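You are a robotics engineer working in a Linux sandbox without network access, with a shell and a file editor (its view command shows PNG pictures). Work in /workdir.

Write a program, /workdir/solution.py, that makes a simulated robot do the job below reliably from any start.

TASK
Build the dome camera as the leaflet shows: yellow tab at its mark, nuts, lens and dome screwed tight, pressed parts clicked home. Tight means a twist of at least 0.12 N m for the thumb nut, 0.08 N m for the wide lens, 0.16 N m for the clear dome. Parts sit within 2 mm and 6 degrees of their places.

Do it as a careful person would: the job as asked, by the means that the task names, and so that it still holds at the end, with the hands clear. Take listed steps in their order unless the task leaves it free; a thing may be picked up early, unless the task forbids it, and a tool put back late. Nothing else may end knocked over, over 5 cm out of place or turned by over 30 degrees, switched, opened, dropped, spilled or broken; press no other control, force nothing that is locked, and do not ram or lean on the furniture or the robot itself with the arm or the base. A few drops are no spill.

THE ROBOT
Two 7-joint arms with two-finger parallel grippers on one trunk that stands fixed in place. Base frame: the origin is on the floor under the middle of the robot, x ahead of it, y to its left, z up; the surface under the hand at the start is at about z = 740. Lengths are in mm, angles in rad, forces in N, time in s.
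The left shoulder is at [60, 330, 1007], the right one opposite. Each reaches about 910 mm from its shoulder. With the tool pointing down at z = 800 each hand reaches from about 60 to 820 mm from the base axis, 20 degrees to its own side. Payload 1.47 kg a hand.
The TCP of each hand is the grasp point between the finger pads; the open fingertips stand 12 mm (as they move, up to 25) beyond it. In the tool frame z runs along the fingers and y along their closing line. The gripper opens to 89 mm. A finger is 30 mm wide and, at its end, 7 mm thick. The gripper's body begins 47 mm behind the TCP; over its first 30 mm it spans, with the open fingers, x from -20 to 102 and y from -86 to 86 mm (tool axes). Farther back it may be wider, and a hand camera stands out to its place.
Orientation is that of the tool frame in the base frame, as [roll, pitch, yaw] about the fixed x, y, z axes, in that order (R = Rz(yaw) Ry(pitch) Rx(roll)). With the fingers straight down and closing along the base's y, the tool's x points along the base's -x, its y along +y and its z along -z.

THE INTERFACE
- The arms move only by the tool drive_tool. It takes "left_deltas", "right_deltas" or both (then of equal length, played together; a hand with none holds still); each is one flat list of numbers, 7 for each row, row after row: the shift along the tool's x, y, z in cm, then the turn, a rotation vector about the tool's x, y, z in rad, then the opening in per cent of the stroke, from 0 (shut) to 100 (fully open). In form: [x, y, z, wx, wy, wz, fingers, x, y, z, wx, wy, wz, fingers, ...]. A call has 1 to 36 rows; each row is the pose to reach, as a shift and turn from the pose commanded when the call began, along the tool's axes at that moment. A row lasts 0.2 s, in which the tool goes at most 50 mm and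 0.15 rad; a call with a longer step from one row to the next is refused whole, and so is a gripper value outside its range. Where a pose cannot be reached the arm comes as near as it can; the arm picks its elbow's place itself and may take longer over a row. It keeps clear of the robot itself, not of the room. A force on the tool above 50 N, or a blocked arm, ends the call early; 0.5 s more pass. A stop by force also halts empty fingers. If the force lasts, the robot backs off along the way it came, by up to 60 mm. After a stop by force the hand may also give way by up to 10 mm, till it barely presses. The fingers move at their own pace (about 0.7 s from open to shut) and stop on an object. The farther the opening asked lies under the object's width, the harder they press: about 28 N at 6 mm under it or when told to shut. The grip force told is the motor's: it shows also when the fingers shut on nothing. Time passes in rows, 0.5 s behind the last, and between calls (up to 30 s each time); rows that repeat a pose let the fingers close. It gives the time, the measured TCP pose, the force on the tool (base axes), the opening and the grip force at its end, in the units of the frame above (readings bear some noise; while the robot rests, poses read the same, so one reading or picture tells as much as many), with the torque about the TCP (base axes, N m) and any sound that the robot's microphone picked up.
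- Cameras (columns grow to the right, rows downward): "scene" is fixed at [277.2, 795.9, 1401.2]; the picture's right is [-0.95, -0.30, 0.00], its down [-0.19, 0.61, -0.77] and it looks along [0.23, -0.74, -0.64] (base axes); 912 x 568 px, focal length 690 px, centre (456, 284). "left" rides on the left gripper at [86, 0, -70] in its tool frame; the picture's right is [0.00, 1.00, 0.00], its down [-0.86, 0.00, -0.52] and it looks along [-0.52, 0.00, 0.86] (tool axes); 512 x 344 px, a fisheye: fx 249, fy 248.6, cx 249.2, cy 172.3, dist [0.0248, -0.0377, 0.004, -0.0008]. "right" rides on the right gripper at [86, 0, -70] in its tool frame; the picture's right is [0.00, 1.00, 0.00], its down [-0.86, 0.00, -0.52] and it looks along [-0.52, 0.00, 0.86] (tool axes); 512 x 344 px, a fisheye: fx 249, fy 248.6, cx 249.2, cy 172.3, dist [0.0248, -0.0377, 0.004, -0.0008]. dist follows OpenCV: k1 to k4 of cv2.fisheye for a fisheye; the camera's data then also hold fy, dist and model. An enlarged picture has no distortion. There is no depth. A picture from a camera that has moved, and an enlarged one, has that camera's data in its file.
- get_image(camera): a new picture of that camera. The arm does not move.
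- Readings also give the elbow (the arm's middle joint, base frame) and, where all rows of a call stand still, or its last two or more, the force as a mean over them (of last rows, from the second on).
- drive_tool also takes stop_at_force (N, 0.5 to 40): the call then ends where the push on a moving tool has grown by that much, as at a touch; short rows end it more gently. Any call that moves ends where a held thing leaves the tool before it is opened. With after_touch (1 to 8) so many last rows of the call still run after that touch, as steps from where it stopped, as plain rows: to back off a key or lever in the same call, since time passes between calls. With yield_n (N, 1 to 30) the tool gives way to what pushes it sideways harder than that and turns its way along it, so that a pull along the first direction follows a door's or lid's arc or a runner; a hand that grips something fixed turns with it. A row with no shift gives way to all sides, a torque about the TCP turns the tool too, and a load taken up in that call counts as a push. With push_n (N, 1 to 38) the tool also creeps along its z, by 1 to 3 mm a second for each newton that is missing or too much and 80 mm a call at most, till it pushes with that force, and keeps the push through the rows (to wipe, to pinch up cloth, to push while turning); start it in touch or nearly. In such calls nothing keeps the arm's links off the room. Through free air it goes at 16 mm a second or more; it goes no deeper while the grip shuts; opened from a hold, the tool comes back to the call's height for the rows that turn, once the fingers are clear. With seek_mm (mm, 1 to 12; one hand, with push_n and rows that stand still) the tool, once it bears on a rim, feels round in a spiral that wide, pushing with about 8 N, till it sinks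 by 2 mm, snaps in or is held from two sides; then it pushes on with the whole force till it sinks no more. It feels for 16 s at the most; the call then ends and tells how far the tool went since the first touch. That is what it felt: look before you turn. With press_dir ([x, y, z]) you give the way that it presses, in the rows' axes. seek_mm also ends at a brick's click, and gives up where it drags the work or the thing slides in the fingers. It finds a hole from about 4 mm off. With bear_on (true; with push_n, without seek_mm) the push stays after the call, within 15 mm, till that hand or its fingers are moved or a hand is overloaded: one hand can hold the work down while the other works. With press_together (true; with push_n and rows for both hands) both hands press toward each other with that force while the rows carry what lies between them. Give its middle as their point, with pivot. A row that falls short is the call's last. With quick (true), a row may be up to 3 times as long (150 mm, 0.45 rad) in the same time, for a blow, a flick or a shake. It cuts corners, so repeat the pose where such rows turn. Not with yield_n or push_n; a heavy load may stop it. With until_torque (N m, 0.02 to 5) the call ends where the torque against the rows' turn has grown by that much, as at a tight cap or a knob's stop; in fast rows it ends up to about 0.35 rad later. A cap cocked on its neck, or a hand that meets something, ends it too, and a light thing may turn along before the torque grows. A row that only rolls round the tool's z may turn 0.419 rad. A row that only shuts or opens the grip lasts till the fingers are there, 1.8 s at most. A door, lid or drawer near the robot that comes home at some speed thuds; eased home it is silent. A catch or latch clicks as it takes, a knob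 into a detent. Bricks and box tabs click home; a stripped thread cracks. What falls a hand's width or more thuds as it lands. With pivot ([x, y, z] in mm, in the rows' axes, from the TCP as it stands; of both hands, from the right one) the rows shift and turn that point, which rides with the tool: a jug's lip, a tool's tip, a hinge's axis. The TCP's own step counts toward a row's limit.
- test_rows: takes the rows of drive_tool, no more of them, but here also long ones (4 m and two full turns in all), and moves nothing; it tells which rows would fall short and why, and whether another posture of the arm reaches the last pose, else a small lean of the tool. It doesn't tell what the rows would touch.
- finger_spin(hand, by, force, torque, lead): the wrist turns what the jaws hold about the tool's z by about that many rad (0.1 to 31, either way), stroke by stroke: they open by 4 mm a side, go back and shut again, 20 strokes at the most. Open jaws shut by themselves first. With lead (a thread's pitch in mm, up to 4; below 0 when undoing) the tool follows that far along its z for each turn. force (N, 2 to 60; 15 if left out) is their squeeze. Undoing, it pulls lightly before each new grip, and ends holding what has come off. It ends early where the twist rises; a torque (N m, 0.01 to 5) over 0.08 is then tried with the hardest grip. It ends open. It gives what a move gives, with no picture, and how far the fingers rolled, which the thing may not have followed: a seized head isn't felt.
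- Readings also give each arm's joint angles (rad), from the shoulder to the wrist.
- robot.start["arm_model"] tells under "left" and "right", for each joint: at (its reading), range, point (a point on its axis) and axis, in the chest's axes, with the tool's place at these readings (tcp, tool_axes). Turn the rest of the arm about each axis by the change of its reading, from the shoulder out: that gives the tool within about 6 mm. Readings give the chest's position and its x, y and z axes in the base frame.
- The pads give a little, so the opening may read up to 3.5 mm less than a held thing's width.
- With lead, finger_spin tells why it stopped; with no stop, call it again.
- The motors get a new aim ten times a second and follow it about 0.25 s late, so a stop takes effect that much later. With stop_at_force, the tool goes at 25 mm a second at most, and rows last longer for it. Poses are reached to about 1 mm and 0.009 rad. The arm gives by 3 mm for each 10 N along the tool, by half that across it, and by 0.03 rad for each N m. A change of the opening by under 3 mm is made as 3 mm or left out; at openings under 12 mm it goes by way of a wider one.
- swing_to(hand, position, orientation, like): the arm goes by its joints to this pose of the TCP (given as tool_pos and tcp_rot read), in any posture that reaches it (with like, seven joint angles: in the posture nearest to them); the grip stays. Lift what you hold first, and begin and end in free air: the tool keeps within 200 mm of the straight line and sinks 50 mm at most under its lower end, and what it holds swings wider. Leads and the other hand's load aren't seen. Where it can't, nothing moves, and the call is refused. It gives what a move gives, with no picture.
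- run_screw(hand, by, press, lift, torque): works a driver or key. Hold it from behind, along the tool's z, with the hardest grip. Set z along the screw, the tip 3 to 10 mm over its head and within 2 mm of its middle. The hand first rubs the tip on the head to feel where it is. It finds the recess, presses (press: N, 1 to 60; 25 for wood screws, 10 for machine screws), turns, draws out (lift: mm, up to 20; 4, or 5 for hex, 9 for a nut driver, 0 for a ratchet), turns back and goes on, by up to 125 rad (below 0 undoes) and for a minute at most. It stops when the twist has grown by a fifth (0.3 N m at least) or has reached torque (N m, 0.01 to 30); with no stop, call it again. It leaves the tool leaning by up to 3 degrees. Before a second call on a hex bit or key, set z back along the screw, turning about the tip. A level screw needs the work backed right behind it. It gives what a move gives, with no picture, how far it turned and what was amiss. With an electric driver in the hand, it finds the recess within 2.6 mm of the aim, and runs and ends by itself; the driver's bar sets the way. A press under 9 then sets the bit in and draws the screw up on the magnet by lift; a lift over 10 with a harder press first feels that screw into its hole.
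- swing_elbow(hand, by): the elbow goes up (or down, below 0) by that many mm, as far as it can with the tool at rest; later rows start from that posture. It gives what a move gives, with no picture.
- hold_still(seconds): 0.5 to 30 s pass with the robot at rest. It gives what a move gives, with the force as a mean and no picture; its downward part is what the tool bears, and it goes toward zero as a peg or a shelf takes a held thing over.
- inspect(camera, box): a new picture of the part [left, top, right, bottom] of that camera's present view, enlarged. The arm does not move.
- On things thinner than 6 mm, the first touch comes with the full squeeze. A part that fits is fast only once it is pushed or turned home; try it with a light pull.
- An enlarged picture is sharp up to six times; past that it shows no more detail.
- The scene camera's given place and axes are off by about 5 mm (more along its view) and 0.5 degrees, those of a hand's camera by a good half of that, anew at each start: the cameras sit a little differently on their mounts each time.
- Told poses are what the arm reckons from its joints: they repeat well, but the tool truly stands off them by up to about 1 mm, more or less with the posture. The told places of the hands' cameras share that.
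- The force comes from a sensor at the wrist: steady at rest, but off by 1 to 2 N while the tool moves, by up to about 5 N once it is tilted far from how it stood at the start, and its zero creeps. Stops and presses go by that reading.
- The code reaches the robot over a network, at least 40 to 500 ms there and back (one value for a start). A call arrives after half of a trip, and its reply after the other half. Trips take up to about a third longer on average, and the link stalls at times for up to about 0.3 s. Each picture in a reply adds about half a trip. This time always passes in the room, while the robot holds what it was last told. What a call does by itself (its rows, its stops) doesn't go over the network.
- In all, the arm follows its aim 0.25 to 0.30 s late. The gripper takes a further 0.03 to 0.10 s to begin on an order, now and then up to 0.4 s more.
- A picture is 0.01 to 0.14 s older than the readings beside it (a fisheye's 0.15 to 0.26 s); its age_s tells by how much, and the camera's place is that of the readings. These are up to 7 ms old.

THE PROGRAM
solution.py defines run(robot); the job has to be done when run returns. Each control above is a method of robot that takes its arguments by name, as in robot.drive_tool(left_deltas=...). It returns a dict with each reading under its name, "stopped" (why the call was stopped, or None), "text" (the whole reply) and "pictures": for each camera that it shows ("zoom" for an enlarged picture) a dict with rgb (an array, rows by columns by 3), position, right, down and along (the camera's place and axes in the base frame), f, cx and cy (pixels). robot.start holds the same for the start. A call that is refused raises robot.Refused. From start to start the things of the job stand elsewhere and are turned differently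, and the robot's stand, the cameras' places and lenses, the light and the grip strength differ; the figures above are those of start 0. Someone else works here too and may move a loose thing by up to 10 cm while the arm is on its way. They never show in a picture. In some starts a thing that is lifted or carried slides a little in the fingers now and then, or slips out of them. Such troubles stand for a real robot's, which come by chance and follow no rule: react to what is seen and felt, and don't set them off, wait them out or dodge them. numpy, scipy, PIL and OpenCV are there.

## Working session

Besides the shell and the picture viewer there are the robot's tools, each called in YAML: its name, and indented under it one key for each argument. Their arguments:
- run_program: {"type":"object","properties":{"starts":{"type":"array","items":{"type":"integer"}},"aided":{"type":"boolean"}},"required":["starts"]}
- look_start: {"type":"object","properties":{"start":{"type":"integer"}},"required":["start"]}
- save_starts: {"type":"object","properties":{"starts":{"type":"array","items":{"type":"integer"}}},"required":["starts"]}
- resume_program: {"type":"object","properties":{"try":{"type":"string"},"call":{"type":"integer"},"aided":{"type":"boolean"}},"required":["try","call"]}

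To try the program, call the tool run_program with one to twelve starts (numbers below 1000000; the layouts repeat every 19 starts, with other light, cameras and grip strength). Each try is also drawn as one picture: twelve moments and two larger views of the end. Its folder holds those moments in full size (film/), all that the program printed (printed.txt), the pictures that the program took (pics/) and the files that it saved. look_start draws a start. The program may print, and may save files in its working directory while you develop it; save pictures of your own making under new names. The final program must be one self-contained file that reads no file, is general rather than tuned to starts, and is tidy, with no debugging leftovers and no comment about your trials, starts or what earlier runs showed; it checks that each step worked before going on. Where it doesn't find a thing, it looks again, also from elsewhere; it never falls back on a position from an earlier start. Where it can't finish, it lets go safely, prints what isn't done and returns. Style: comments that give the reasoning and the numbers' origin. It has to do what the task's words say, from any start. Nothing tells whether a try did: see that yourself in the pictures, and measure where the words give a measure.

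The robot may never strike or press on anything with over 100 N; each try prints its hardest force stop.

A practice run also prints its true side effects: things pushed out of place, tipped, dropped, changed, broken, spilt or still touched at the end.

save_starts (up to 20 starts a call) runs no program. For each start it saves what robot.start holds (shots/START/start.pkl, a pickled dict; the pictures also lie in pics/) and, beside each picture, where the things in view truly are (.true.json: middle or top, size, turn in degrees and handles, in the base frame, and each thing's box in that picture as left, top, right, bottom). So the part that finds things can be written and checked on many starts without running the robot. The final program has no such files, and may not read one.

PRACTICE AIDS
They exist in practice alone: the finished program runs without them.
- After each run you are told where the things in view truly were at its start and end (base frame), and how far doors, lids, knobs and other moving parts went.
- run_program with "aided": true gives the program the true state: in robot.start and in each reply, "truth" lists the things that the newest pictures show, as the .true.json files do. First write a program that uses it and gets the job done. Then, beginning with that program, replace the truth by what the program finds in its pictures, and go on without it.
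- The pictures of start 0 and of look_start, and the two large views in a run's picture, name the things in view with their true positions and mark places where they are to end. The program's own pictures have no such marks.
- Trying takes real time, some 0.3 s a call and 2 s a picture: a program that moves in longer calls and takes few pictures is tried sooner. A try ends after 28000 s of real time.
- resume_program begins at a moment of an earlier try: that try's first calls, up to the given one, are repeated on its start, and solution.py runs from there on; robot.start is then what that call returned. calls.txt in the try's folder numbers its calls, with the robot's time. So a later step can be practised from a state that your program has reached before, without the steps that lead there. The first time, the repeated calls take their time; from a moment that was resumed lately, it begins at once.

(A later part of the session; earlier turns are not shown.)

```bash
cd /workdir; ls runs | tail -8; grep -v "^ *[0-9]* *[0-9.]* *\. \|twist" runs/035_start23/trace.txt | cut -c1-230 | head -150
```

```text
033_start37
034_start0
035_start23
035_start24
035_start25
035_start26
035_start27
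035_start28
   0    0.0  SURVEY
   9   14.1   CAL [ 87.18   0.85 -66.74] sup 0.97
  34   57.1   CAL [ 85.78  -0.89 -69.01] sup 0.98
  49   88.0   LEARN 12 missing [] work (array([632.86, -99.15, 741.27]), -1.71) leaflet [(np.float64(802.0), 0.01)] trays 2
  49   88.0      nut[490. -40.]0.84 microphone[602.  -7.]0.72 seal[ 546. -224.]0.91 dome[ 630. -259.]0.72 capsule[551. 147.]0.93 nut[595. 193.]0.85 housing[ 592. -384.]0.88 sleeve[414. 283.]0.63 nut[627. 122.]0.80 ring[ 467. -243.
  49   88.0  DO spacer sleeve@[ 0.  37.5  4.6] 0
  49   88.0   PICK Plan(0.0 right base[633. -99. 741.] y-1.71 held[16.44 -0.   36.88] lean0.00 -> (array([570., -60., 740.]), -1.57))
  51  118.0     FIT base view 51 [632.3  -98.87 740.91] yaw -98.3 lean 0.001 sup 0.91 n 431 moved [-0.56  0.28 -0.36] -0.2 true-fit [-0.3  -0.13 -0.91] yaw 0.3
  51  118.0    CLOSE_ON right [641.57 -85.29 777.8 ] 63.900
  52  120.1     LOWER [641.57 -85.29 777.8 ] 5
  53  123.1     = lower 0.604
  54  124.3     TROUBLE close_on the fingers do not get round the part
  54  124.3  WITHDRAW
  57  131.1  SURVEY
  93  193.2   LEARN 12 missing [] work (array([633.18, -99.12, 741.46]), -1.71) leaflet [(np.float64(802.0), 0.01)] trays 2
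  93  193.2      nut[491. -40.]0.89 microphone[603.  -6.]0.70 seal[ 546. -224.]0.92 sleeve[414. 283.]0.68 housing[ 592. -383.]0.90 capsule[552. 146.]0.93 nut[595. 192.]0.84 dome[ 630. -259.]0.66 nut[626. 122.]0.83 ring[ 467. -243.
  93  193.2  DO spacer sleeve@[ 0.  37.5  4.6] 0
  93  193.2   PICK Plan(0.0 right base[633. -99. 741.] y-1.71 held[-16.44   0.    36.88] lean0.00 -> (array([570., -60., 740.]), -1.57))
  96  232.0     FIT base view 96 [632.87 -98.8  740.85] yaw -98.4 lean 0.001 sup 0.88 n 431 moved [-0.32  0.32 -0.62] -0.2 true-fit [-0.87 -0.2  -0.85] yaw 0.4
  96  232.0    CLOSE_ON right [642.16 -85.24 777.73] 63.900
  97  234.0     LOWER [642.16 -85.24 777.73] 5
  99  238.5     = lower 0.570
 101  241.2     TROUBLE close_on the fingers do not get round the part
 101  241.2  WITHDRAW
 104  247.9  SURVEY
 139  311.1   LEARN 12 missing [] work (array([ 632.87, -100.08,  741.42]), -1.71) leaflet [(np.float64(801.0), 0.01)] trays 2
 139  311.1      nut[491. -40.]0.89 microphone[602.  -6.]0.73 seal[ 546. -224.]0.92 nut[595. 192.]0.87 housing[ 592. -384.]0.88 dome[ 630. -259.]0.68 capsule[551. 146.]0.91 sleeve[414. 284.]0.65 nut[626. 122.]0.81 ring[ 467. -243.
 139  311.1  DO spacer sleeve@[ 0.  37.5  4.6] 0
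 139  311.1   PICK Plan(0.0 right base[ 633. -100.  741.] y-1.71 held[-16.44  -0.    36.88] lean0.00 -> (array([570., -60., 740.]), -1.57))
 141  337.4     FIT base view 141 [ 632.3  -100.31  741.08] yaw -98.4 lean 0.002 sup 0.93 n 431 moved [-0.57 -0.22 -0.34] -0.2 true-fit [-0.3   0.31 -1.08] yaw 0.4
 141  337.4    CLOSE_ON right [ 637.26 -115.97  777.96] 63.900
 142  339.4     LOWER [ 637.26 -115.97  777.96] 5
 144  343.8     = lower 1.841
 144  343.8     TROUBLE close_on the fingers do not get round the part
 144  343.8  WITHDRAW
 147  350.4  SURVEY
 183  412.1   LEARN 12 missing [] work (array([633.47, -99.67, 741.56]), -1.71) leaflet [(np.float64(801.0), 0.01)] trays 2
 183  412.1      nut[491. -40.]0.89 microphone[603.  -6.]0.73 seal[ 546. -224.]0.91 nut[595. 192.]0.86 housing[ 592. -384.]0.88 dome[ 630. -259.]0.68 nut[626. 122.]0.85 capsule[551. 147.]0.92 sleeve[414. 284.]0.65 ring[ 467. -243.
 183  412.1  DO spacer sleeve@[ 0.  37.5  4.6] 0
 183  412.1   PICK Plan(0.1 right base[ 633. -100.  742.] y-1.71 held[23.1   0.   36.88] lean0.00 -> (array([570., -60., 740.]), -1.31))
 186  444.5     FIT base view 186 [633.03 -99.43 740.88] yaw -98.4 lean 0.002 sup 0.94 n 431 moved [-0.44  0.24 -0.68] -0.2 true-fit [-1.03  0.43 -0.88] yaw 0.4
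 186  444.5    CLOSE_ON right [610.17 -96.06 777.76] 63.900
 187  446.5     LOWER [610.17 -96.06 777.76] 5
 188  449.6     = lower -0.264
 189  451.3   PUT_DOWN right [570. -60. 740.]
 190  454.0    LOWER [547.23 -66.1  780.92] 4
 191  456.7    = lower 0.081
 191  456.7    LOWER [547.23 -66.1  773.92] 1.200 5
 192  458.8    = lower 3.981
 194  462.1   PICK Plan(20.6 left spacer sleeve[414. 284. 740.] y0.79 held[ 0.    0.   29.84] lean0.00 -> (array([606.22, -50.29, 747.  ]), 0.26))
 197  469.6     FIT spacer sleeve view 197 [412.81 283.31 739.85] yaw 45.0 lean 0.000 sup 1.00 n 125 moved [-0.97 -0.92 -0.23] -0.0 true-fit [0.19 0.69 0.15] yaw -88.0
 197  469.6    CLOSE_ON left [412.81 283.31 769.69] 13
 198  471.5     LOWER [412.81 283.31 769.69] 5
 199  474.9     = lower -0.392
 203  483.3    FIT spacer sleeve view 203 [639.32 -40.9  776.29] yaw 14.8 lean 0.005 sup 0.93 n 100 moved [ 0.12  0.04 -0.16] -0.0 true-fit [ 0.68 -0.1   0.71] yaw -88.8
 204  483.3    FIT base view 204 [570.27 -59.52 739.7 ] yaw -74.6 lean 0.001 sup 0.93 n 401 moved [ 0.27  0.48 -0.3 ] 0.4 true-fit [-0.27  0.52  0.3 ] yaw -0.4
 204  483.3   INSERT left spacer sleeve@[ 0.  37.5  4.6] [606.69 -49.46 776.42]
 205  486.0    LOWER [606.69 -49.46 795.92] 5
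 206  487.4    = lower -0.518
 208  490.3    LOWER [606.69 -49.46 773.42] 1.200 5.500
 209  495.3    = lower 2.582
 209  495.3   = insert True
 211  498.6   STANDING_PROUD left spacer sleeve@[ 0.  37.5  4.6]
 212  498.6     FIT base view 212 [570.15 -59.97 739.96] yaw -74.8 lean 0.002 sup 0.98 n 431 moved [-0.12 -0.45  0.26] -0.2 true-fit [-0.15 -0.03  0.04] yaw -0.2
 213  498.6    FIT spacer sleeve view 213 [606.41 -49.54 744.67] yaw -74.8 lean 0.002 sup 0.86 n 125 moved [-0.   -0.    0.37] -0.2 true-fit [ 0.59  0.54 -0.67] yaw 3.8
 213  498.6   = standing_proud 0.108
 213  498.6  DO spacer sleeve@[-29.55 -23.1    4.6 ] 0
 213  498.6   PICK Plan(24.9 left spacer sleeve[490. 185. 748.] y3.14 held[-12.     0.    29.84] lean0.00 -> (array([540.11, -37.5 , 746.96]), 2.88))
 215  506.6     FIT spacer sleeve view 215 [489.96 185.37 748.06] yaw 180.0 lean 0.000 sup 0.95 n 125 moved [ 0.38  0.7  -0.01] -0.0 true-fit [ 0.04 -0.37 -0.06] yaw 62.0
 215  506.6    CLOSE_ON left [501.96 185.37 777.9 ] 13
 216  508.4     LOWER [501.96 185.37 777.9 ] 5
 217  511.4     = lower -0.103
 220  516.5    FIT spacer sleeve view 220 [505.44 -29.23 776.52] yaw 164.8 lean 0.001 sup 0.96 n 95 moved [ 0.67 -0.24 -0.09] -0.0 true-fit [-0.44  0.23  0.48] yaw 63.2
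 221  516.5    FIT base view 221 [570.32 -59.89 739.85] yaw -74.8 lean 0.001 sup 0.94 n 431 moved [ 0.17  0.07 -0.12] 0.0 true-fit [-0.32 -0.11  0.15] yaw -0.2
 221  516.5   INSERT left spacer sleeve@[-29.55 -23.1    4.6 ] [551.34 -40.31 776.87]
 222  519.1    LOWER [551.34 -40.31 796.37] 5
 223  520.7    = lower -0.169
 226  525.0    LOWER [551.34 -40.31 773.87] 1.200 5.500
 227  529.9    = lower 0.531
 227  529.9   = insert True
 229  533.1   STANDING_PROUD left spacer sleeve@[-29.55 -23.1    4.6 ]
 230  533.1     FIT base view 230 [570.59 -59.66 740.24] yaw -74.7 lean 0.001 sup 0.88 n 415 moved [0.27 0.24 0.4 ] 0.0 true-fit [-0.59 -0.34 -0.24] yaw -0.3
 231  533.1    FIT spacer sleeve view 231 [540.28 -37.77 744.62] yaw -74.7 lean 0.001 sup 0.84 n 125 moved [ 0.01 -0.32  0.17] 0.0 true-fit [-0.28 -0.23 -0.62] yaw -54.3
 231  533.1   = standing_proud -0.225
 231  533.1  DO spacer sleeve@[ 29.55 -23.1    4.6 ] 0
 231  533.1   RELAY Plan(3.0 right spacer sleeve[703.  -9. 740.] y0.52 held[ 8.89  0.   29.75] lean0.20 -> (array([530.,  90., 748.]), 0.79))
 231  533.1    PICK Plan(3.0 right spacer sleeve[703.  -9. 740.] y0.52 held[ 8.89  0.   29.75] lean0.20 -> (array([530.,  90., 748.]), 0.79))
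 235  546.1      FIT spacer sleeve view 235 [705.25  -9.13 740.42] yaw 30.0 lean 0.000 sup 1.00 n 125 moved [2.13 0.01 0.16] -0.0 true-fit [-1.25  0.13 -0.42] yaw 153.0
 235  546.1     CLOSE_ON right [707.68  -7.72 771.35] 13
 236  547.9      LOWER [707.68  -7.72 771.35] 5
 237  551.3      = lower -0.751
 238  552.5    PUT_DOWN right [530.  90. 748.]
 240  558.2     LOWER [532.1   92.1  782.27] 4
 241  559.6     = lower 0.126
 241  559.6     LOWER [532.1   92.1  775.27] 1.200 5
 242  561.8     = lower 3.226
 244  565.1   = relay spacer sleeve[530.  90. 748.]
 244  565.1   PICK Plan(20.6 left spacer sleeve[530.  90. 748.] y0.52 held[ 0.    0.   29.84] lean0.00 -> (array([556.09, -94.25, 747.24]), 0.27))
 248  576.8     FIT spacer sleeve view 248 [528.45  89.65 747.97] yaw 30.0 lean 0.000 sup 0.87 n 125 moved [-1.55 -0.35 -0.03] 0.0 true-fit [0.55 0.35 0.03] yaw 170.0
 248  576.8    CLOSE_ON left [528.45  89.65 777.82] 13
 249  578.5     LOWER [528.45  89.65 777.82] 5
 250  581.6     = lower -0.218
 254  587.8    FIT spacer sleeve view 254 [590.43 -84.61 777.1 ] yaw 15.4 lean 0.008 sup 0.91 n 99 moved [-0.33 -0.07 -0.18] 0.0 true-fit [ 0.57  0.61 -0.1 ] yaw 170.6
 255  587.8    FIT base view 255 [570.26 -60.22 739.7 ] yaw -74.6 lean 0.001 sup 0.89 n 341 moved [-0.33 -0.56 -0.54] 0.1 true-fit [-0.26  0.22  0.3 ] yaw -0.4
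 255  587.8   INSERT left spacer sleeve@[ 29.55 -23.1    4.6 ] [555.82 -94.86 776.31]
 256  590.4    LOWER [555.82 -94.86 795.81] 5
 257  592.0    = lower 0.293
 257  592.0    LOWER [555.82 -94.86 773.31] 1.200 5.500
 259  595.7    = lower 19.593
 261  598.4    LOWER [556.62 -94.86 773.31] 1.200 5.500
 263  602.0    = lower 20.593
 267  607.6    LOWER [556.22 -94.17 773.31] 1.200 5.500
 268  612.7    = lower 2.793
 268  612.7   = insert True
 270  615.9   STANDING_PROUD left spacer sleeve@[ 29.55 -23.1    4.6 ]
 271  615.9     FIT base view 271 [571.04 -59.47 740.2 ] yaw -73.9 lean 0.001 sup 0.92 n 317 moved [0.79 0.75 0.49] 0.7 true-fit [-0.04  0.47 -0.2 ] yaw -0.1
 272  615.9    FIT spacer sleeve view 272 [557.2  -94.19 744.61] yaw -73.9 lean 0.003 sup 0.78 n 125 moved [1.38 0.65 0.31] 0.7 true-fit [ 0.8   0.19 -0.61] yaw -106.1
 272  615.9   = standing_proud -0.180
 272  615.9  DO board@[ 0  0 15] 0
 272  615.9   PICK Plan(0.4 left board[691. 221. 749.] y-2.24 held[ 0.    0.   38.95] lean0.00 -> (array([571.04, -59.47, 755.2 ]), -1.29))
 275  624.0     FIT board view 275 [692.29 222.11 748.05] yaw -128.7 lean 0.001 sup 0.81 n 431 moved [ 1.59  0.87 -1.41] -0.3 true-fit [-0.29  0.89 -0.05] yaw -0.3
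 275  624.0    CLOSE_ON left [692.29 222.11 787.  ] 32
 276  625.9     LOWER [692.29 222.11 787.  ] 5
 277  628.5     = lower -0.202
 283  639.3    FIT board view 283 [524.84 -47.18 776.54] yaw -74.7 lean 0.018 sup 0.84 n 339 moved [ 0.31  0.04 -0.41] -0.5 true-fit [-1.84  0.18 -0.54] yaw 0.7
 284  639.3    FIT base view 284 [571.66 -58.97 739.86] yaw -74.1 lean 0.001 sup 0.93 n 224 moved [ 0.62  0.5  -0.33] -0.2 true-fit [-0.66 -0.03  0.14] yaw 0.1
 284  639.3   INSERT left board@[ 0  0 15] [571.1  -58.95 794.22]
 285  642.1    LOWER [571.1  -58.95 805.72] 5
 286  643.7    = lower -0.122
 289  648.1    LOWER [571.1  -58.95 791.22] 1.200 5.500
 290  651.6    = lower 2.878
 290  651.6   = insert True
 292  654.5   STANDING_PROUD left board@[ 0  0 15]
 293  654.5     FIT base with its board view 293 [571.59 -59.53 740.05] yaw -74.1 lean 0.000 sup 0.70 n 298 moved [-0.07 -0.55  0.19] -0.0 true-fit [-0.59  0.53 -0.05] yaw 0.1
 294  654.5    FIT board view 294 [571.61 -59.61 755.25] yaw -74.0 lean 0.003 sup 0.74 n 425 moved [-0.05 -0.64  0.39] 0.1 true-fit [-0.61  0.61 -0.25] yaw 0.0
 294  654.5   = standing_proud 0.199
 294  654.5  DO thumb nut@[ 0.  37.5 16.7] 0
 294  654.5   PRESENT left thumb nut@[ 0.  37.5 16.7]
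 294  654.5    PICK Plan(0.3 left base with its board[572. -60. 740.] y-1.29 held[ 0.    0.   60.95] lean0.00 -> (array([570., -60., 740.]), -0.45))
 296  659.2      FIT base with its board view 296 [571.13 -60.41 739.94] yaw -74.2 lean 0.000 sup 0.58 n 286 moved [-0.45 -0.88 -0.12] -0.1 true-fit [-0.13  1.41  0.06] yaw 0.2
 296  659.2     CLOSE_ON left [571.13 -60.41 800.89] 32
 297  661.0      LOWER [571.13 -60.41 800.89] 5
 298  663.3      = lower -0.092
 303  670.6     FIT base with its board view 303 [569.51 -59.86 739.33] yaw -25.5 lean 0.001 sup 0.58 n 285 moved [-0.2   0.41 -0.72] 0.3 true-fit [-0.51  0.86  0.67] yaw -1.5
 303  670.6   PICK Plan(1.0 left thumb nut[626. 122. 748.] y1.83 held[ 8.    0.   27.88] lean0.00 -> (array([585.67, -26.02, 761.33]), 1.58))
 305  675.0     FIT thumb nut view 305 [626.62 122.06 747.95] yaw 105.0 lean 0.000 sup 0.90 n 135 moved [0.18 0.24 0.05] -0.0 true-fit [ 0.38 -0.06  0.05] yaw -35.0
 305  675.0    CLOSE_ON left [624.55 129.79 775.83] 15
 306  676.7     LOWER [624.55 129.79 775.83] 5
 307  680.0     = lower -0.229
 310  684.4    FIT thumb nut view 310 [586.13   9.06 795.33] yaw 90.7 lean 0.004 sup 0.95 n 130 moved [-0.02 -0.34 -0.07] 0.0 true-fit [-0.13  0.94 -0.33] yaw -34.7
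```

```bash
cd /workdir; awk '$1>=50 && $1<=55' runs/035_start23/trace.txt | cut -c1-250; echo; awk '$1>=99 && $1<=101' runs/035_start23/trace.txt | cut -c1-250; echo;  awk '$1>=142 && $1<=144' runs/035_start23/trace.txt | cut -c1-250; echo; awk '$1>=187 && $1<=189' runs/035_start23/trace.txt | cut -c1-250; for s in 24 27; do grep -n -B8 "do not get round" runs/035_start$s/trace.txt | cut -c1-250; done
```

```text
  50  118.0    . R 15 [642.5 -85.8 826.3] y0.98 l0.00 w1.97 g72.5 [ 0.2  0.  -0.1]   
  51  118.0     FIT base view 51 [632.3  -98.87 740.91] yaw -98.3 lean 0.001 sup 0.91 n 431 moved [-0.56  0.28 -0.36] -0.2 true-fit [-0.3  -0.13 -0.91] yaw 0.3
  51  118.0    CLOSE_ON right [641.57 -85.29 777.8 ] 63.900
  52  120.1     . R 2 [641.4 -85.5 826.4] y0.98 l0.00 w1.97 g72.5 [0.1 0.1 0. ]   
  52  120.1     LOWER [641.57 -85.29 777.8 ] 5
  53  123.1      . R 11 [641.7 -85.2 778.4] y0.97 l0.01 w1.98 g72.9 [0.  0.7 0.2] {'stop_at_force': 4}  
  53  123.1     = lower 0.604
  54  124.3     . R 1 [641.8 -85.4 778.6] y0.96 l0.01 w1.98 g72.9 [-0.7  0.4  0.1]   
  54  124.3     TROUBLE close_on the fingers do not get round the part
  54  124.3  WITHDRAW
  55  125.6   . R 1 [641.6 -85.2 777.5] y0.96 l0.01 w1.98 g80.7 [0.  0.3 0.3]   

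  99  238.5      . R 2 [642.7 -84.5 778.3] y-2.17 l0.00 w-1.15 g72.9 [-0.1  0.8 -0.1] {'stop_at_force': 6}  
  99  238.5     = lower 0.570
 100  239.9     . R 3 [641.9 -85.8 778.3] y-2.17 l0.00 w-1.16 g72.9 [-0.1  0.7  1. ]   
 101  241.2     . R 1 [641.9 -85.7 778.5] y-2.17 l0.00 w-1.16 g72.9 [-0.6  0.7  1. ]   
 101  241.2     TROUBLE close_on the fingers do not get round the part
 101  241.2  WITHDRAW

 142  339.4     . R 2 [ 638.2 -116.6  826.9] y1.88 l0.00 w1.00 g72.0 [ 0.2  0.2 -0.2]   
 142  339.4     LOWER [ 637.26 -115.97  777.96] 5
 143  342.6      . R 11 [ 636.8 -116.   780.2] y1.88 l0.00 w1.00 g72.9 [-0.1  0.3 -1. ] {'stop_at_force': 4} STOP stopped in row 11 (right hand): the force on the tool changed by as much as was asked 
 144  343.8      . R 2 [ 638.  -115.5  779.8] y1.88 l0.00 w1.00 g72.9 [-0.4  0.1  0.3] {'stop_at_force': 6}  
 144  343.8     = lower 1.841
 144  343.8     TROUBLE close_on the fingers do not get round the part
 144  343.8  WITHDRAW

 187  446.5     . R 2 [610.8 -96.6 827.6] y3.00 l0.00 w-0.12 g71.5 [0.1 0.2 0. ]   
 187  446.5     LOWER [610.17 -96.06 777.76] 5
 188  449.6      . R 11 [609.6 -95.9 777.5] y2.99 l0.00 w-0.11 g71.5 [-0.1  0.3  0.2] {'stop_at_force': 4}  
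 188  449.6     = lower -0.264
 189  451.3     . R 1 [609.7 -96.  777.8] y2.99 l0.00 w-0.11 g64.4 [-0.1 -0.1  0.3]   
 189  451.3   PUT_DOWN right [570. -60. 740.]
134- 129  318.1     FIT spacer sleeve view 129 [260.8  313.75 739.93] yaw 30.0 lean 0.000 sup 1.00 n 125 moved [-0.32  0.11 -0.13] 0.0 true-fit [0.2  0.25 0.07] yaw -61.0
135- 129  318.1    CLOSE_ON left [260.8  313.75 769.77] 13
136- 130  319.5     . L 2 [261.1 313.7 826.8] y0.53 l0.00 w-1.85 g21.2 [0.5 0.2 0. ]   
137- 130  319.5     LOWER [260.8  313.75 769.77] 5
138- 131  322.9      . L 13 [260.4 314.6 770. ] y0.52 l0.00 w-1.78 g21.2 [0.8 0.2 0. ] {'stop_at_force': 4}  
139- 131  322.9     = lower 0.228
140- 132  324.2     . L 3 [260.8 313.5 769.9] y0.52 l0.00 w-1.78 g21.2 [0.7 0.1 0.2]   
141- 133  325.6     . L 1 [260.8 313.5 769.9] y0.53 l0.00 w-1.77 g0.0 [0.5 0.  0. ]   
142: 133  325.6     TROUBLE close_on the fingers do not get round the part
410- 286  646.9     FIT base with its board view 286 [569.99  37.25 739.92] yaw -31.9 lean 0.000 sup 0.74 n 148 moved [ 7.73 -0.8  -0.07] -10.9 true-fit [ 0.01 -1.25  0.08] yaw 22.9
411- 286  646.9    twist -0.009
412- 286  646.9    CLOSE_ON left [591.65  77.9  788.9 ] 15
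413- 287  649.2     . L 3 [591.8  78.5 827.3] y-1.78 l0.00 w1.35 g23.2 [-0.1  0.3  0.6]   
414- 287  649.2     LOWER [591.65  77.9  788.9 ] 5
415- 288  651.9      . L 9 [592.3  78.2 794. ] y-1.78 l0.00 w1.32 g23.2 [-0.4  0.3  1.6] {'stop_at_force': 4} STOP stopped in row 9 (left hand): the force on the tool changed by as much as was asked 
416- 289  653.5      . L 3 [592.6  78.2 794. ] y-1.78 l0.00 w1.32 g23.2 [0.  0.3 0.9] {'stop_at_force': 6} STOP stopped in row 3 (left hand): the force on the tool changed by as much as was asked 
417- 289  653.5     = lower 5.102
418: 289  653.5     TROUBLE close_on the fingers do not get round the part
```

```bash
cd /workdir; n=$(grep -n "DO thumb nut" runs/035_start25/trace.txt | head -1 | cut -d: -f1); tail -n +$n runs/035_start25/trace.txt | sed 's/stopped in row/row/; s/the force on the tool changed by as much as was asked/force/; s/  */ /g' | cut -c1-200 | tail -n +28 | head -110
```

```text
 165 357.6 . R 7 [ 579.5 -140. 825.6] y-0.67 l0.00 w-2.62 g15.2 [0.4 0.2 0.3] 
 166 357.6 FIT thumb nut view 166 [ 573.45 -135.12 796.72] yaw -38.6 lean 0.003 sup 0.98 n 130 moved [-0.15 0.16 -0.18] -0.0 true-fit [0.55 0.12 0.28] yaw -10.4
 167 357.6 FIT base with its board view 167 [528.99 -79.96 739.92] yaw -154.6 lean 0.001 sup 0.72 n 297 moved [-0.51 -0.68 -0.02] -0.2 true-fit [ 0.01 -0.04 0.08] yaw -1.4
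 167 357.6 INSERT right thumb nut@[ 0. 37.5 16.7] [ 551.21 -118.84 790.76]
 168 360.6 . R 3 [ 550.8 -119.3 825.4] y-0.67 l0.01 w-2.58 g15.2 [0.5 0.2 0.4] 
 168 360.6 LOWER [ 551.21 -118.84 795.26] 5
 169 363.1 . R 8 [ 551.5 -118.7 795. ] y-0.67 l0.00 w-2.60 g15.2 [0.5 0.1 0.3] {'stop_at_force': 4} 
 169 363.1 = lower -0.262
 170 364.6 . R 3 [ 551.6 -118.6 795.4] y-0.68 l0.00 w-2.59 g15.2 [0.6 0.2 0.3] 
 171 366.2 . R 3 [ 550.9 -118.7 795.7] y-0.67 l0.01 w-2.62 g15.2 [0.8 0.6 0.2] 
 172 367.7 . R 3 [ 551. -119.2 795.5] y-0.68 l0.00 w-2.60 g15.2 [0.6 0. 0.4] 
 172 367.7 LOWER [ 551.21 -118.84 787.76] 1.200 4.375
 173 370.0 . R 8 [ 551. -119.1 790.3] y-0.68 l0.00 w-2.61 g15.2 [ 0.5 -0.3 0.8] {'stop_at_force': 4} STOP row 7 (right hand): force 
 173 370.0 = lower 2.538
 173 370.0 = insert True
 174 372.1 . R 6 [ 545.2 -122. 790.1] y-1.58 l0.00 w-1.79 g15.2 [0.8 0.3 1.1] {'quick': True, 'until_torque': 0.05} 
 175 373.5 . R 1 [ 545.2 -122. 790.1] y-1.58 l0.00 w-1.79 g23.2 [0.7 0.4 0.4] 
 176 375.5 . R 5 [ 544.6 -121.4 826.9] y-1.58 l0.01 w-1.75 g23.2 [0.4 0.1 0.2] 
 176 375.5 STANDING_PROUD right thumb nut@[ 0. 37.5 16.7]
 177 375.5 FIT base with its board view 177 [529.34 -79.39 739.81] yaw -154.8 lean 0.001 sup 0.70 n 323 moved [ 0.35 0.57 -0.12] -0.2 true-fit [-0.34 -0.61 0.19] yaw -1.2
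 178 375.5 FIT thumb nut view 178 [ 545.25 -113.57 762.27] yaw -154.8 lean 0.002 sup 0.96 n 135 moved [0.2 0.27 5.65] -0.2 true-fit [-0.25 -0.43 -0.27] yaw 53.8
 178 375.5 = standing_proud 5.767
 178 375.5 PRESENT right thumb nut@[ 0. 37.5 16.7]
 178 375.5 RUN_DOWN right thumb nut@[ 0. 37.5 16.7]
 179 379.6 . R 8 [ 550. -121.2 827.1] y-1.13 l0.00 w-2.16 g23.2 [0.4 0.1 0.4] 
 180 379.6 FIT base with its board view 180 [529.21 -79.35 739.79] yaw -154.5 lean 0.000 sup 0.72 n 324 moved [-0.13 0.03 -0.02] 0.3 true-fit [-0.21 -0.65 0.21] yaw -1.5
 180 379.6 CLOSE_ON right [ 549.24 -121.32 788.77] 15
 181 381.9 . R 2 [ 549. -121.8 826.9] y-1.12 l0.00 w-2.17 g23.2 [0.5 0.3 0.6] 
 181 381.9 LOWER [ 549.24 -121.32 788.77] 5
 182 384.7 . R 9 [ 549.2 -121.1 788.4] y-1.13 l0.00 w-2.19 g23.2 [0.5 0.3 0.6] {'stop_at_force': 4} 
 182 384.7 = lower -0.372
 183 386.1 . R 1 [ 549.1 -121.1 788.7] y-1.13 l0.00 w-2.19 g15.2 [0.2 0. 0.6] 
 184 388.4 . R 5 [ 554.8 -114.2 788.8] y-0.03 l0.01 w-3.06 g21.2 [0.7 0.1 0.5] {'quick': True} 
 185 391.7 . R 9 [ 538.5 -120.4 788.5] y-2.23 l0.01 w-1.03 g15.2 [ 1.3 -1.1 1.5] {'quick': True, 'until_torque': 0.05} 
 186 394.4 . R 8 [ 554. -112.8 788.8] y-0.02 l0.00 w-3.00 g21.2 [0.2 0.2 0.5] {'quick': True} 
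 187 396.4 . R 9 [ 553.7 -115.8 788.5] y-0.32 l0.01 w-2.71 g15.2 [ 0.3 -0.1 1.7] {'quick': True, 'until_torque': 0.05} STOP row 5 (right hand): the torque grew by the amount asked 
 188 397.7 . R 1 [ 553.6 -115.9 788.5] y-0.33 l0.01 w-2.70 g23.2 [0.5 0.1 0.7] 
 189 399.7 . R 5 [ 553.7 -115.6 826.8] y-0.33 l0.01 w-2.66 g23.2 [0.3 0.3 0.4] 
 189 399.7 PRESENT right thumb nut@[ 0. 37.5 16.7]
 189 399.7 TIGHTEN right thumb nut@[ 0. 37.5 16.7]
 190 405.3 . R 23 [ 551.9 -120.1 827.1] y3.06 l0.00 w-0.03 g23.2 [0.4 0.1 0.4] 
 191 408.1 . R 9 [ 551.8 -119.2 827.5] y2.37 l0.00 w0.60 g23.2 [0.7 0.3 0.5] 
 192 408.1 FIT base with its board view 192 [528.72 -78.47 739.39] yaw -155.1 lean 0.000 sup 0.86 n 162 moved [-0.49 0.89 -0.4 ] -0.6 true-fit [-0.72 0.47 0.61] yaw -0.9
 192 408.1 twist -0.003
 192 408.1 CLOSE_ON right [ 550.88 -118.84 788.37] 15
 193 410.2 . R 2 [ 550.5 -119. 827.5] y2.36 l0.00 w0.61 g23.2 [0.5 0.5 0.4] 
 193 410.2 LOWER [ 550.88 -118.84 788.37] 5
 194 413.0 . R 9 [ 551. -118.9 787.7] y2.36 l0.00 w0.58 g23.2 [0.6 0.2 0.5] {'stop_at_force': 4} 
 194 413.0 = lower -0.673
 195 414.3 . R 1 [ 551.1 -118.7 787.9] y2.35 l0.00 w0.58 g14.5 [0.6 0.2 0.5] 
 195 414.3 HOLD_DOWN left -1.136 thumb nut@[ 0. 37.5 16.7]
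 196 421.3 . L 29 [497.3 -12.3 863.5] y0.43 l0.79 w-1.07 g0.0 [ 0.8 -0.9 -0.5] 
 197 423.2 . L 5 [519.2 -57. 816.6] y0.44 l0.79 w-0.87 g0.0 [ 1. -0.5 -0.5] 
 198 424.7 . L 3 [521.2 -61.7 812.2] y0.44 l0.79 w-0.89 g0.0 [-0.6 2. 1.1] {'stop_at_force': 6} 
 198 424.7 LOWER [521.37 -62.65 801.43] 1.200 8
 199 427.4 . L 11 [521.9 -62. 805.4] y0.44 l0.79 w-0.84 g0.0 [ 0.6 -0.1 -0.2] {'stop_at_force': 4} STOP row 9 (left hand): force (hand on the other arm) 
 199 427.4 = lower 3.970
 200 429.6 . L 6 [522.2 -62.8 805.3] y0.43 l0.79 w-0.83 g0.0 [-3.2 9.3 16.7] {'push_n': 18, 'bear_on': True} 
 201 431.1 . R 3 [ 550.9 -121.1 787.9] y2.25 l0.01 w0.67 g14.5 [ 2.5 -2.4 0.6] 
 201 431.1 twist 0.026
 202 432.7 . R 3 [ 550.1 -121.8 788.1] y2.15 l0.01 w0.76 g14.5 [ 2.6 -2.3 0.4] 
 202 432.7 twist 0.011
 203 434.3 . R 3 [ 549.2 -122.5 787.8] y2.05 l0.01 w0.86 g14.5 [ 2.7 -2.3 0.5] 
 203 434.3 twist 0.026
 204 435.9 . R 3 [ 548.6 -122.9 787.9] y1.95 l0.01 w0.95 g14.5 [ 3.8 -1.8 0.4] 
 204 435.9 twist 0.012
 205 437.4 . R 3 [ 547.4 -123.4 787.9] y1.85 l0.01 w1.04 g14.5 [ 4.4 -3. 0.4] 
 205 437.4 twist 0.029
 206 438.9 . R 3 [ 546.6 -123.7 787.9] y1.75 l0.01 w1.14 g14.5 [ 4.7 -3.2 0.4] 
 206 438.9 twist 0.076
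 207 440.4 . R 3 [ 545.5 -124.1 788. ] y1.65 l0.01 w1.23 g14.5 [ 4.7 -2.8 0.5] 
 207 440.4 twist 0.082
 208 441.9 . R 1 [ 544.7 -122.3 789. ] y1.65 l0.01 w1.24 g23.7 [ 0.9 -1.1 2.3] 
 209 444.4 . L 8 [497.9 -13.5 851.5] y0.43 l0.78 w-0.98 g0.0 [ 0.9 -0.8 -0.7] 
 210 445.6 . R 1 [ 544.8 -122.1 788. ] y1.65 l0.00 w1.24 g23.7 [0.6 0.3 0.3] 
 211 447.5 . R 5 [ 544.4 -122.7 827.1] y1.65 l0.00 w1.27 g23.7 [0.6 0.4 0.5] 
 211 447.5 = tighten False
 211 447.5 PRESENT right thumb nut@[ 0. 37.5 16.7]
 211 447.5 RUN_DOWN right thumb nut@[ 0. 37.5 16.7]
 212 452.4 . L 19 [380.3 380.3 979.4] y1.65 l0.00 w-1.02 g0.0 [-0.1 -1.1 0. ] 
 213 458.0 . R 23 [ 548.4 -120.2 827. ] y-1.73 l0.00 w-1.37 g23.7 [0.4 0.6 0.3] 
 214 460.7 . R 9 [ 548.1 -120.7 827.2] y-1.13 l0.00 w-1.91 g23.7 [0.4 0.3 0.5] 
 215 460.7 FIT base with its board view 215 [528.47 -80.19 740.03] yaw -155.8 lean 0.000 sup 0.70 n 323 moved [-0.25 -1.73 0.64] -0.7 true-fit [ 0.53 -0.81 -0.03] yaw -0.2
 215 460.7 CLOSE_ON right [ 547.56 -122.59 789.01] 15
 216 462.8 . R 2 [ 547.9 -122.4 827. ] y-1.15 l0.01 w-1.90 g23.7 [0.5 0.6 0.3] 
 216 462.8 LOWER [ 547.56 -122.59 789.01] 5
 217 465.8 . R 9 [ 547.1 -122.9 789.1] y-1.15 l0.00 w-1.94 g23.7 [0.5 0.3 0.4] {'stop_at_force': 4} 
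 217 465.8 = lower 0.090
 218 467.1 . R 1 [ 547. -122.8 789.3] y-1.15 l0.00 w-1.94 g15.2 [0.3 0.3 0.6] 
 219 469.4 . R 5 [ 553. -115.1 788.8] y-0.04 l0.00 w-2.93 g21.2 [0.3 0.3 0.6] {'quick': True} 
 220 471.3 . R 9 [ 552.4 -118.1 788.7] y-0.36 l0.00 w-2.64 g14.5 [ 0.7 -0.3 1.5] {'quick': True, 'until_torque': 0.05} STOP row 4 (right hand): the torque grew by the amount asked 
 221 472.6 . R 1 [ 552.4 -118.1 788.6] y-0.36 l0.00 w-2.64 g23.7 [0.6 0.3 0.3] 
 222 474.6 . R 5 [ 552.5 -118.2 827.2] y-0.36 l0.00 w-2.60 g23.7 [0.5 0.4 0.3] 
 222 474.6 PRESENT right thumb nut@[ 0. 37.5 16.7]
 222 474.6 TIGHTEN right thumb nut@[ 0. 37.5 16.7]
 223 480.1 . R 23 [ 550.6 -121.2 827. ] y3.03 l0.00 w0.01 g23.7 [0.5 0.4 0.4] 
 224 482.8 . R 9 [ 549.6 -120.3 826.8] y2.34 l0.00 w0.65 g23.7 [0.5 0.6 0.6] 
 225 482.8 FIT base with its board view 225 [529.01 -80.98 740.14] yaw -156.3 lean 0.000 sup 0.83 n 164 moved [ 0.54 -0.79 0.11] -0.5 true-fit [-0.01 0.98 -0.14] yaw 0.3
 225 482.8 twist -0.004
 225 482.8 CLOSE_ON right [ 550.32 -121.81 789.12] 15
 226 484.9 . R 2 [ 550.8 -122.2 827.1] y2.34 l0.01 w0.65 g23.7 [0.4 0.6 0.4] 
 226 484.9 LOWER [ 550.32 -121.81 789.12] 5
 227 487.6 . R 9 [ 550. -121.6 788.8] y2.33 l0.00 w0.62 g23.7 [0.3 0.2 0.7] {'stop_at_force': 4} 
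 227 487.6 = lower -0.323
 228 488.9 . R 1 [ 550.1 -121.6 789. ] y2.33 l0.00 w0.62 g15.2 [0.5 0.3 0.7] 
 228 488.9 HOLD_DOWN left -1.157 thumb nut@[ 0. 37.5 16.7]
 229 493.7 . L 19 [499.3 -13.2 863.6] y0.42 l0.79 w-1.18 g0.0 [ 1. -0.6 -0.5] 
 230 495.6 . L 5 [520. -59.4 817.6] y0.41 l0.79 w-0.96 g0.0 [ 1. -0.7 -0.5] 
 231 497.1 . L 3 [521.8 -64.5 813. ] y0.41 l0.79 w-0.93 g0.0 [-1.2 2.9 1.4] {'stop_at_force': 6} 
 231 497.1 LOWER [521.99 -65.02 802.18] 1.200 8
```

```bash
cd /workdir; grep -l "until_torque" e*.py xexp.py xdev.py; ls runs | head -40 | tr '\n' ' '; echo; cat e7.py | head -60; head -c 5000 runs/022*/printed.txt
```

```text
e14.py
002_start0 003_start0 004_start0 005_start0 006_start0 007_start0 007_start1 007_start2 007_start3 007_start4 007_start5 007_start6 007_start7 007_start8 007_start9 008_start0 009_start0 010_start0 011_start0 012_start0 013_start0 014_start0 014_start19 014_start38 014_start57 015_start0 015_start38 015_start57 016_start0 017_start0 018_start0 019_start0 020_start0 021_start0 022_start0 023_start0 024_start0 025_start0 026_start0 027_start0 
def main(robot,s):
    L,R=s.L,s.R; g=s.g
    st=s.bd.outer((*STUDS[0],0))
    def rel():
        T=tru(L); n=min([t for t in T if t['name']=='thumb nut'],key=lambda t:apart(t['centre'],st)); b=[t for t in T if t['name']=='camera base'][0]
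        return 'nut %s %s base %s rel %.1f'%(n['yaw'],n['foot_top_z'],b['yaw'],n['yaw']-b['yaw'])
    def line(tag):
        print(tag,'z %.1f yaw %.1f'%(L.pose.at[2],math.degrees(yaw_of(L.pose))),L.read('ft_force'),'gap',L.gap,'twist %.3f'%twist(L,g),rel(),L.link.reading['stopped'] or '',L.link.reading.get('sound',''))
    print(tru(L,'thumb nut',st)); print(tru(L,'round board'))
    def regrip(yaw):
        L.set_gap(20); line('open')
        s.bd=deck(L,s.bd,span=0.3)
        n=find(L,NUT,Pose.upright((*s.bd.outer((*STUDS[0],0))[:2],756.7)),20,reach=2,zs=0.3)
        t=tool_for(L,g,np.r_[n.at[:2],756.7],yaw); L.go(t)
        L.opening=0; spin(L,g,0,pre=1,hold=1); line('grip')
    for F,a in ((8,0.15),(8,0.15),(10,0.15),(10,-0.15)):
        regrip(heading(s.bd.outer((*STUDS[0],0))-s.bd.at)+0.15)
        for k in range(3):
            spin(L,g,a,step=0.05,hold=1,push_n=F); line('turn')
        L.drive([L.pose.shifted((0,0,F*0.45))]*2); line('unpress')
resumed [0.  0.1 0.1 0.  0.  0. ]
 view 0 [494.69  16.75 756.73] yaw 0.00 sup 0.89 135
 deck 1 [531.91  28.77 754.82] yaw 109.01 sup 0.77 255
grip t 427.9 [487.6  12.7 787.5] yaw -2.662 lean 0.007 F [ 0.6 -0.1 -0.2] T [-0.03  0.08 -0.01] gap 14.4 28.1 |  
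-0.006902313914539673
press t 429.2 [488.2  12.8 784.8] yaw -2.657 lean 0.004 F [-5.   4.4 15.6] T [0.09 0.05 0.05] gap 14.4 28.2 |  
   twist -0.005
turn t 430.8 [488.5  14.  782.2] yaw -2.851 lean 0.008 F [-5.7  4.5 19.2] T [ 0.01 -0.06  0.1 ] gap 14.4 28.4 |  
   twist 0.048
unpress t 431.9 [488.6  13.9 782.3] yaw -2.852 lean 0.006 F [0.7 0.8 6.2] T [-0.06 -0.08  0.07] gap 14.4 27.9 |  
 view 2 [495.5   15.98 756.73] yaw 0.00 sup 0.89 135
 deck 3 [531.94  28.46 754.73] yaw 109.37 sup 0.78 256
grip t 436.4 [485.1  12.6 783.9] yaw -2.667 lean 0.005 F [ 0.1  0.  -0.3] T [-0.06 -0.01 -0.01] gap 14.8 27.5 |  
-0.00960671567803881
press t 437.6 [485.7  12.7 782.7] yaw -2.662 lean 0.002 F [-8.6  4.9 19.7] T [0.09 0.01 0.08] gap 14.8 28.3 |  
   twist 0.008
turn t 439.4 [485.7  14.4 782.2] yaw -2.859 lean 0.002 F [-7.7  5.4 19.6] T [0.08 0.   0.13] gap 14.8 28.1 |  
   twist 0.066
unpress t 440.4 [485.9  14.3 782.3] yaw -2.861 lean 0.003 F [-1.1  1.9  5.3] T [-0.01 -0.04  0.09] gap 14.8 27.6 |  
 view 4 [495.79  17.17 756.71] yaw 0.00 sup 0.92 135
 deck 5 [532.37  28.97 754.69] yaw 108.15 sup 0.79 255
grip t 445.3 [487.2  12.9 783.8] yaw -2.660 lean 0.010 F [0.2 0.5 0. ] T [-0.08  0.05  0.01] gap 15.2 28.3 |  
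0.007059586942736913
press t 446.5 [487.9  12.8 782.3] yaw -2.653 lean 0.002 F [-12.    7.2  28. ] T [ 0.15 -0.03  0.13] gap 15.2 27.9 |  
   twist 0.026
turn t 448.3 [487.8  14.9 782.2] yaw -2.903 lean 0.005 F [-12.1   6.8  27.5] T [ 0.03 -0.12  0.23] gap 15.2 27.9 |  
   twist 0.149
unpress t 449.4 [488.1  14.8 782.4] yaw -2.906 lean 0.002 F [-2.7  1.6  9. ] T [-0.06 -0.12  0.14] gap 15.2 27.9 |  
 view 6 [496.78  16.64 756.78] yaw 0.00 sup 0.89 135
 deck 7 [533.27  29.05 754.76] yaw 107.96 sup 0.78 256
grip t 454.3 [486.8  13.5 782.7] yaw -2.681 lean 0.008 F [-0.4  0.2  2.4] T [-0.13  0.01  0.02] gap 15.2 26.6 |  
0.016924771042059604
press t 455.5 [487.3  13.3 782.2] yaw -2.674 lean 0.005 F [-13.6   6.7  31. ] T [ 0.24 -0.04  0.13] gap 14.8 26.9 |  
   twist 0.026
turn t 457.3 [488.   15.5 781.9] yaw -2.921 lean 0.001 F [-11.2   6.4  29. ] T [ 0.05 -0.07  0.22] gap 14.8 25.9 |  
   twist 0.145
unpress t 458.4 [488.2  15.5 782.1] yaw -2.926 lean 0.003 F [-0.5  1.   8.8] T [-0.09 -0.06  0.08] gap 14.4 25.5 |  
 view 8 [497.73  17.7  756.75] yaw 0.00 sup 0.88 135
 deck 9 [534.37  29.05 754.95] yaw 106.21 sup 0.77 256
grip t 463.0 [487.7  13.4 783. ] yaw -2.686 lean 0.008 F [ 1.  -1.6  1.9] T [-0.15  0.02 -0.04] gap 14.8 27.7 |  
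-0.023912617923600894
press t 464.2 [488.1  13.4 782.4] yaw -2.683 lean 0.002 F [-7.5  2.5 19.4] T [-0.05 -0.13  0.08] gap 14.8 27.6 |  
   twist 0.032
turn t 465.6 [489.2  11.8 782.2] yaw -2.535 lean 0.004 F [-6.4  2.1 19. ] T [ 0.16  0.06 -0.02] gap 14.8 28.6 |  
   twist -0.066
unpress t 466.6 [489.4  11.8 782.3] yaw -2.535 lean 0.005 F [-1.1 -1.1  6.6] T [ 0.02 -0.02  0.  ] gap 14.8 27.8 |  
 view 10 [498.17  18.35 756.73] yaw -0.00 sup 0.90 135
 deck 11 [534.97  29.86 755.04] yaw 107.06 sup 0.80 256
grip t 471.1 [489.3  14.5 784. ] yaw -2.702 lean 0.002 F [ 0.5  0.3 -0.1] T [-0.05  0.07  0.01] gap 14.4 28.0 |  
0.009441608328247019
press t 472.4 [489.9  14.5 782.4] yaw -2.701 lean 0.003 F [-7.8  3.6 18.7] T [0.14 0.08 0.09] gap 14.4 28.1 |  
   twist 0.033
turn t 473.8 [490.8  13.  782.5] yaw -2.556 lean 0.003 F [-8.4  4.4 19.8] T [ 0.16 -0.04  0.03] gap 14.4 28.1 |  
   twist -0.042
unpress t 474.8 [491.   13.  782.6] yaw -2.556 lean 0.002 F [0.1 0.3 4.5] T [ 0.03 -0.06  0.02] gap 14.4 27.6 |  
 view 12 [498.55  18.02 756.73] yaw -0.00 sup 0.94 135
 deck 13 [535.66  30.17 755.14] yaw 107.23 sup 0.80 254
grip t 479.1 [489.6  15.1 784.3] yaw -2.693 lean 0.007 F [ 0.1  0.4 -0.3] T [-0.06  0.02  0.02] gap 14.8 27.8 |  
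0.017261508124548686
real 288
```

```bash
cd /workdir; for s in 23 24 26 27 28; do echo == $s; grep -h "until_torque\|twist\|RUN_DOWN\|TIGHTEN\|= standing\|TROUBLE" runs/035_start$s/trace.txt | sed 's/stopped in row/row/; s/: the torque grew by the amount asked//; s/  */ /g' | awk '/twist/{printf "%s ",$4; next} /until_torque/{printf "%s ", ($0 ~ /STOP/)?"X":"o"; next} {printf "\n%s ", $0}' | tail -n +5 | cut -c1-220; done
```

```text
== 23
 213 498.6 = standing_proud 0.108 
 231 533.1 = standing_proud -0.225 
 272 615.9 = standing_proud -0.180 
 294 654.5 = standing_proud 0.199 o 
 319 696.5 = standing_proud 5.633 
 319 696.5 RUN_DOWN left thumb nut@[ 0. 37.5 16.7] o o o o o o o o o o X 
 351 774.8 TIGHTEN left thumb nut@[ 0. 37.5 16.7] 0.013 0.016 0.021 0.022 0.007 0.025 0.045 0.032 
 375 821.4 RUN_DOWN left thumb nut@[ 0. 37.5 16.7] o o o o X 
 394 868.2 TIGHTEN left thumb nut@[ 0. 37.5 16.7] 0.020 0.035 0.030 0.006 0.040 0.030 0.057 0.042 
 418 913.5 RUN_DOWN left thumb nut@[ 0. 37.5 16.7] o X 
 432 944.6 TIGHTEN left thumb nut@[ 0. 37.5 16.7] 0.021 0.086 0.029 0.034 0.024 0.079 0.087 0.092 
 455 988.9 TROUBLE do the thumb nut does not get tight 
== 24
 188 441.5 = standing_proud 0.123 
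 207 472.1 = standing_proud 0.274 o 
 230 514.8 = standing_proud 5.540 
 230 514.8 RUN_DOWN right thumb nut@[ 0. 37.5 16.7] o o X 
 243 544.5 TIGHTEN right thumb nut@[ 0. 37.5 16.7] 0.012 0.033 0.012 0.025 0.003 0.060 0.120 0.130 0.138 
 266 589.0 RUN_DOWN right thumb nut@[ 0. 37.5 16.7] X 
 277 613.3 TIGHTEN right thumb nut@[ 0. 37.5 16.7] 0.019 0.078 0.041 0.038 0.042 0.063 0.123 0.119 0.118 
 300 654.1 RUN_DOWN right thumb nut@[ 0. 37.5 16.7] o o X 
 315 690.0 TIGHTEN right thumb nut@[ 0. 37.5 16.7] 0.023 0.061 0.025 0.037 0.033 0.070 0.116 0.101 0.090 
 339 731.4 TROUBLE do the thumb nut does not get tight 
 389 820.9 = standing_proud 4.449 
 389 820.9 RUN_DOWN right thumb nut@[ 0. 37.5 16.7] o X 
 402 852.8 TIGHTEN right thumb nut@[ 0. 37.5 16.7] 0.022 0.037 0.008 0.029 0.030 0.038 0.088 0.071 
 423 889.7 RUN_DOWN right thumb nut@[ 0. 37.5 16.7] X 
 434 914.0 TIGHTEN right thumb nut@[ 0. 37.5 16.7] 0.019 0.067 0.023 0.009 0.030 0.038 0.101 0.095 
 456 954.6 RUN_DOWN right thumb nut@[ 0. 37.5 16.7] o X 
 469 985.3 TIGHTEN right thumb nut@[ 0. 37.5 16.7] 0.019 0.038 0.035 0.022 0.034 -0.012 0.065 0.079 
 492 1026.6 TROUBLE do the thumb nut does not get tight 
 536 1110.1 = standing_proud 4.119 
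 536 1110.1 RUN_DOWN right thumb nut@[ 0. 37.5 16.7] o o o o X 
 554 1151.5 TIGHTEN right thumb nut@[ 0. 37.5 16.7] 0.018 0.024 0.030 0.026 0.025 0.028 0.025 0.010 
 576 1190.6 RUN_DOWN right thumb nut@[ 0. 37.5 16.7] X 
 588 1216.1 TIGHTEN right thumb nut@[ 0. 37.5 16.7] 0.011 0.047 0.029 0.007 0.003 0.054 0.112 0.101 0.041 
 611 1257.2 RUN_DOWN right thumb nut@[ 0. 37.5 16.7] X 
 622 1281.3 TIGHTEN right thumb nut@[ 0. 37.5 16.7] 0.018 0.013 0.010 0.019 0.027 0.048 0.086 0.080 
 644 1321.1 TROUBLE do the thumb nut does not get tight 
== 26
 124 241.7 = standing_proud -0.008 o 
 155 295.6 = standing_proud 4.950 
 155 295.6 RUN_DOWN left thumb nut@[ 0. 37.5 16.7] o X 
 169 321.3 TIGHTEN left thumb nut@[ 0. 37.5 16.7] -0.001 0.020 0.016 0.015 0.013 0.019 0.036 0.040 
 191 362.8 RUN_DOWN left thumb nut@[ 0. 37.5 16.7] o X 
 203 391.8 TIGHTEN left thumb nut@[ 0. 37.5 16.7] -0.001 0.056 0.035 0.010 0.028 0.061 0.157 
 226 432.1 = standing_proud 3.378 
 226 432.1 TROUBLE do the thumb nut stands 3.4 mm too high 
 272 544.1 TROUBLE do the left hand does not reach its place 
 316 640.4 TROUBLE do the left hand does not reach its place 
 360 735.4 TROUBLE do the left hand does not reach its place 
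== 27
 147 319.5 = standing_proud 0.032 o 
 175 375.1 = standing_proud 5.937 
 175 375.1 RUN_DOWN left thumb nut@[ 0. 37.5 16.7] o o o o o o o o o o o o o o o X 
 219 492.0 TIGHTEN left thumb nut@[ 0. 37.5 16.7] -0.007 0.027 0.011 -0.010 0.024 0.016 0.008 0.027 
 241 540.5 RUN_DOWN left thumb nut@[ 0. 37.5 16.7] X 
 251 567.0 TIGHTEN left thumb nut@[ 0. 37.5 16.7] -0.007 0.060 0.024 0.009 0.015 0.041 0.098 0.076 0.087 
 274 616.5 RUN_DOWN left thumb nut@[ 0. 37.5 16.7] X 
 284 641.5 TIGHTEN left thumb nut@[ 0. 37.5 16.7] -0.009 
 289 653.5 TROUBLE close_on the fingers do not get round the part 
 331 772.6 TROUBLE do the left hand does not reach its place 
 374 889.5 TROUBLE do the left hand does not reach its place 
 398 949.1 TROUBLE survey the left hand does not reach its place 
== 28
 156 335.0 = standing_proud 1.089 
 174 363.6 = standing_proud -0.507 o 
 203 415.2 = standing_proud 5.999 
 203 415.2 RUN_DOWN right thumb nut@[ 0. 37.5 16.7] o o X 
 217 443.9 TIGHTEN right thumb nut@[ 0. 37.5 16.7] -0.001 0.019 0.014 0.019 0.005 -0.004 0.042 0.100 
 238 484.3 RUN_DOWN right thumb nut@[ 0. 37.5 16.7] X 
 250 509.8 TIGHTEN right thumb nut@[ 0. 37.5 16.7] -0.012 -0.001 -0.002 -0.008 -0.004 0.037 0.082 0.062 0.033 
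 273 551.6 RUN_DOWN right thumb nut@[ 0. 37.5 16.7] X 
 284 575.7 TIGHTEN right thumb nut@[ 0. 37.5 16.7] -0.009 0.037 0.008 0.010 0.004 0.010 0.074 0.059 
 309 620.2 TROUBLE do the thumb nut does not get tight 
 353 721.9 = standing_proud 5.754 
 353 721.9 RUN_DOWN right thumb nut@[ 0. 37.5 16.7] o o X 
 367 757.5 TIGHTEN right thumb nut@[ 0. 37.5 16.7] -0.003 0.008 0.034 0.015 0.010 0.070 0.126 0.121 0.117 
 390 798.1 RUN_DOWN right thumb nut@[ 0. 37.5 16.7] X 
 401 823.3 TIGHTEN right thumb nut@[ 0. 37.5 16.7] -0.010 0.011 -0.018 -0.007 0.007 0.030 0.107 0.077 0.070 
 424 864.7 RUN_DOWN right thumb nut@[ 0. 37.5 16.7] o X 
 437 896.1 TIGHTEN right thumb nut@[ 0. 37.5 16.7] -0.003 0.003 0.023 0.016 0.022 0.013 0.036 0.053 
 460 939.5 TROUBLE do the thumb nut does not get tight 
 507 1052.3 = standing_proud 3.656 
 507 1052.3 RUN_DOWN right thumb nut@[ 0. 37.5 16.7] X 
 518 1077.0 TIGHTEN right thumb nut@[ 0. 37.5 16.7] -0.001 
 532 1103.8 TROUBLE hold_down the left hand does not reach its place 
```

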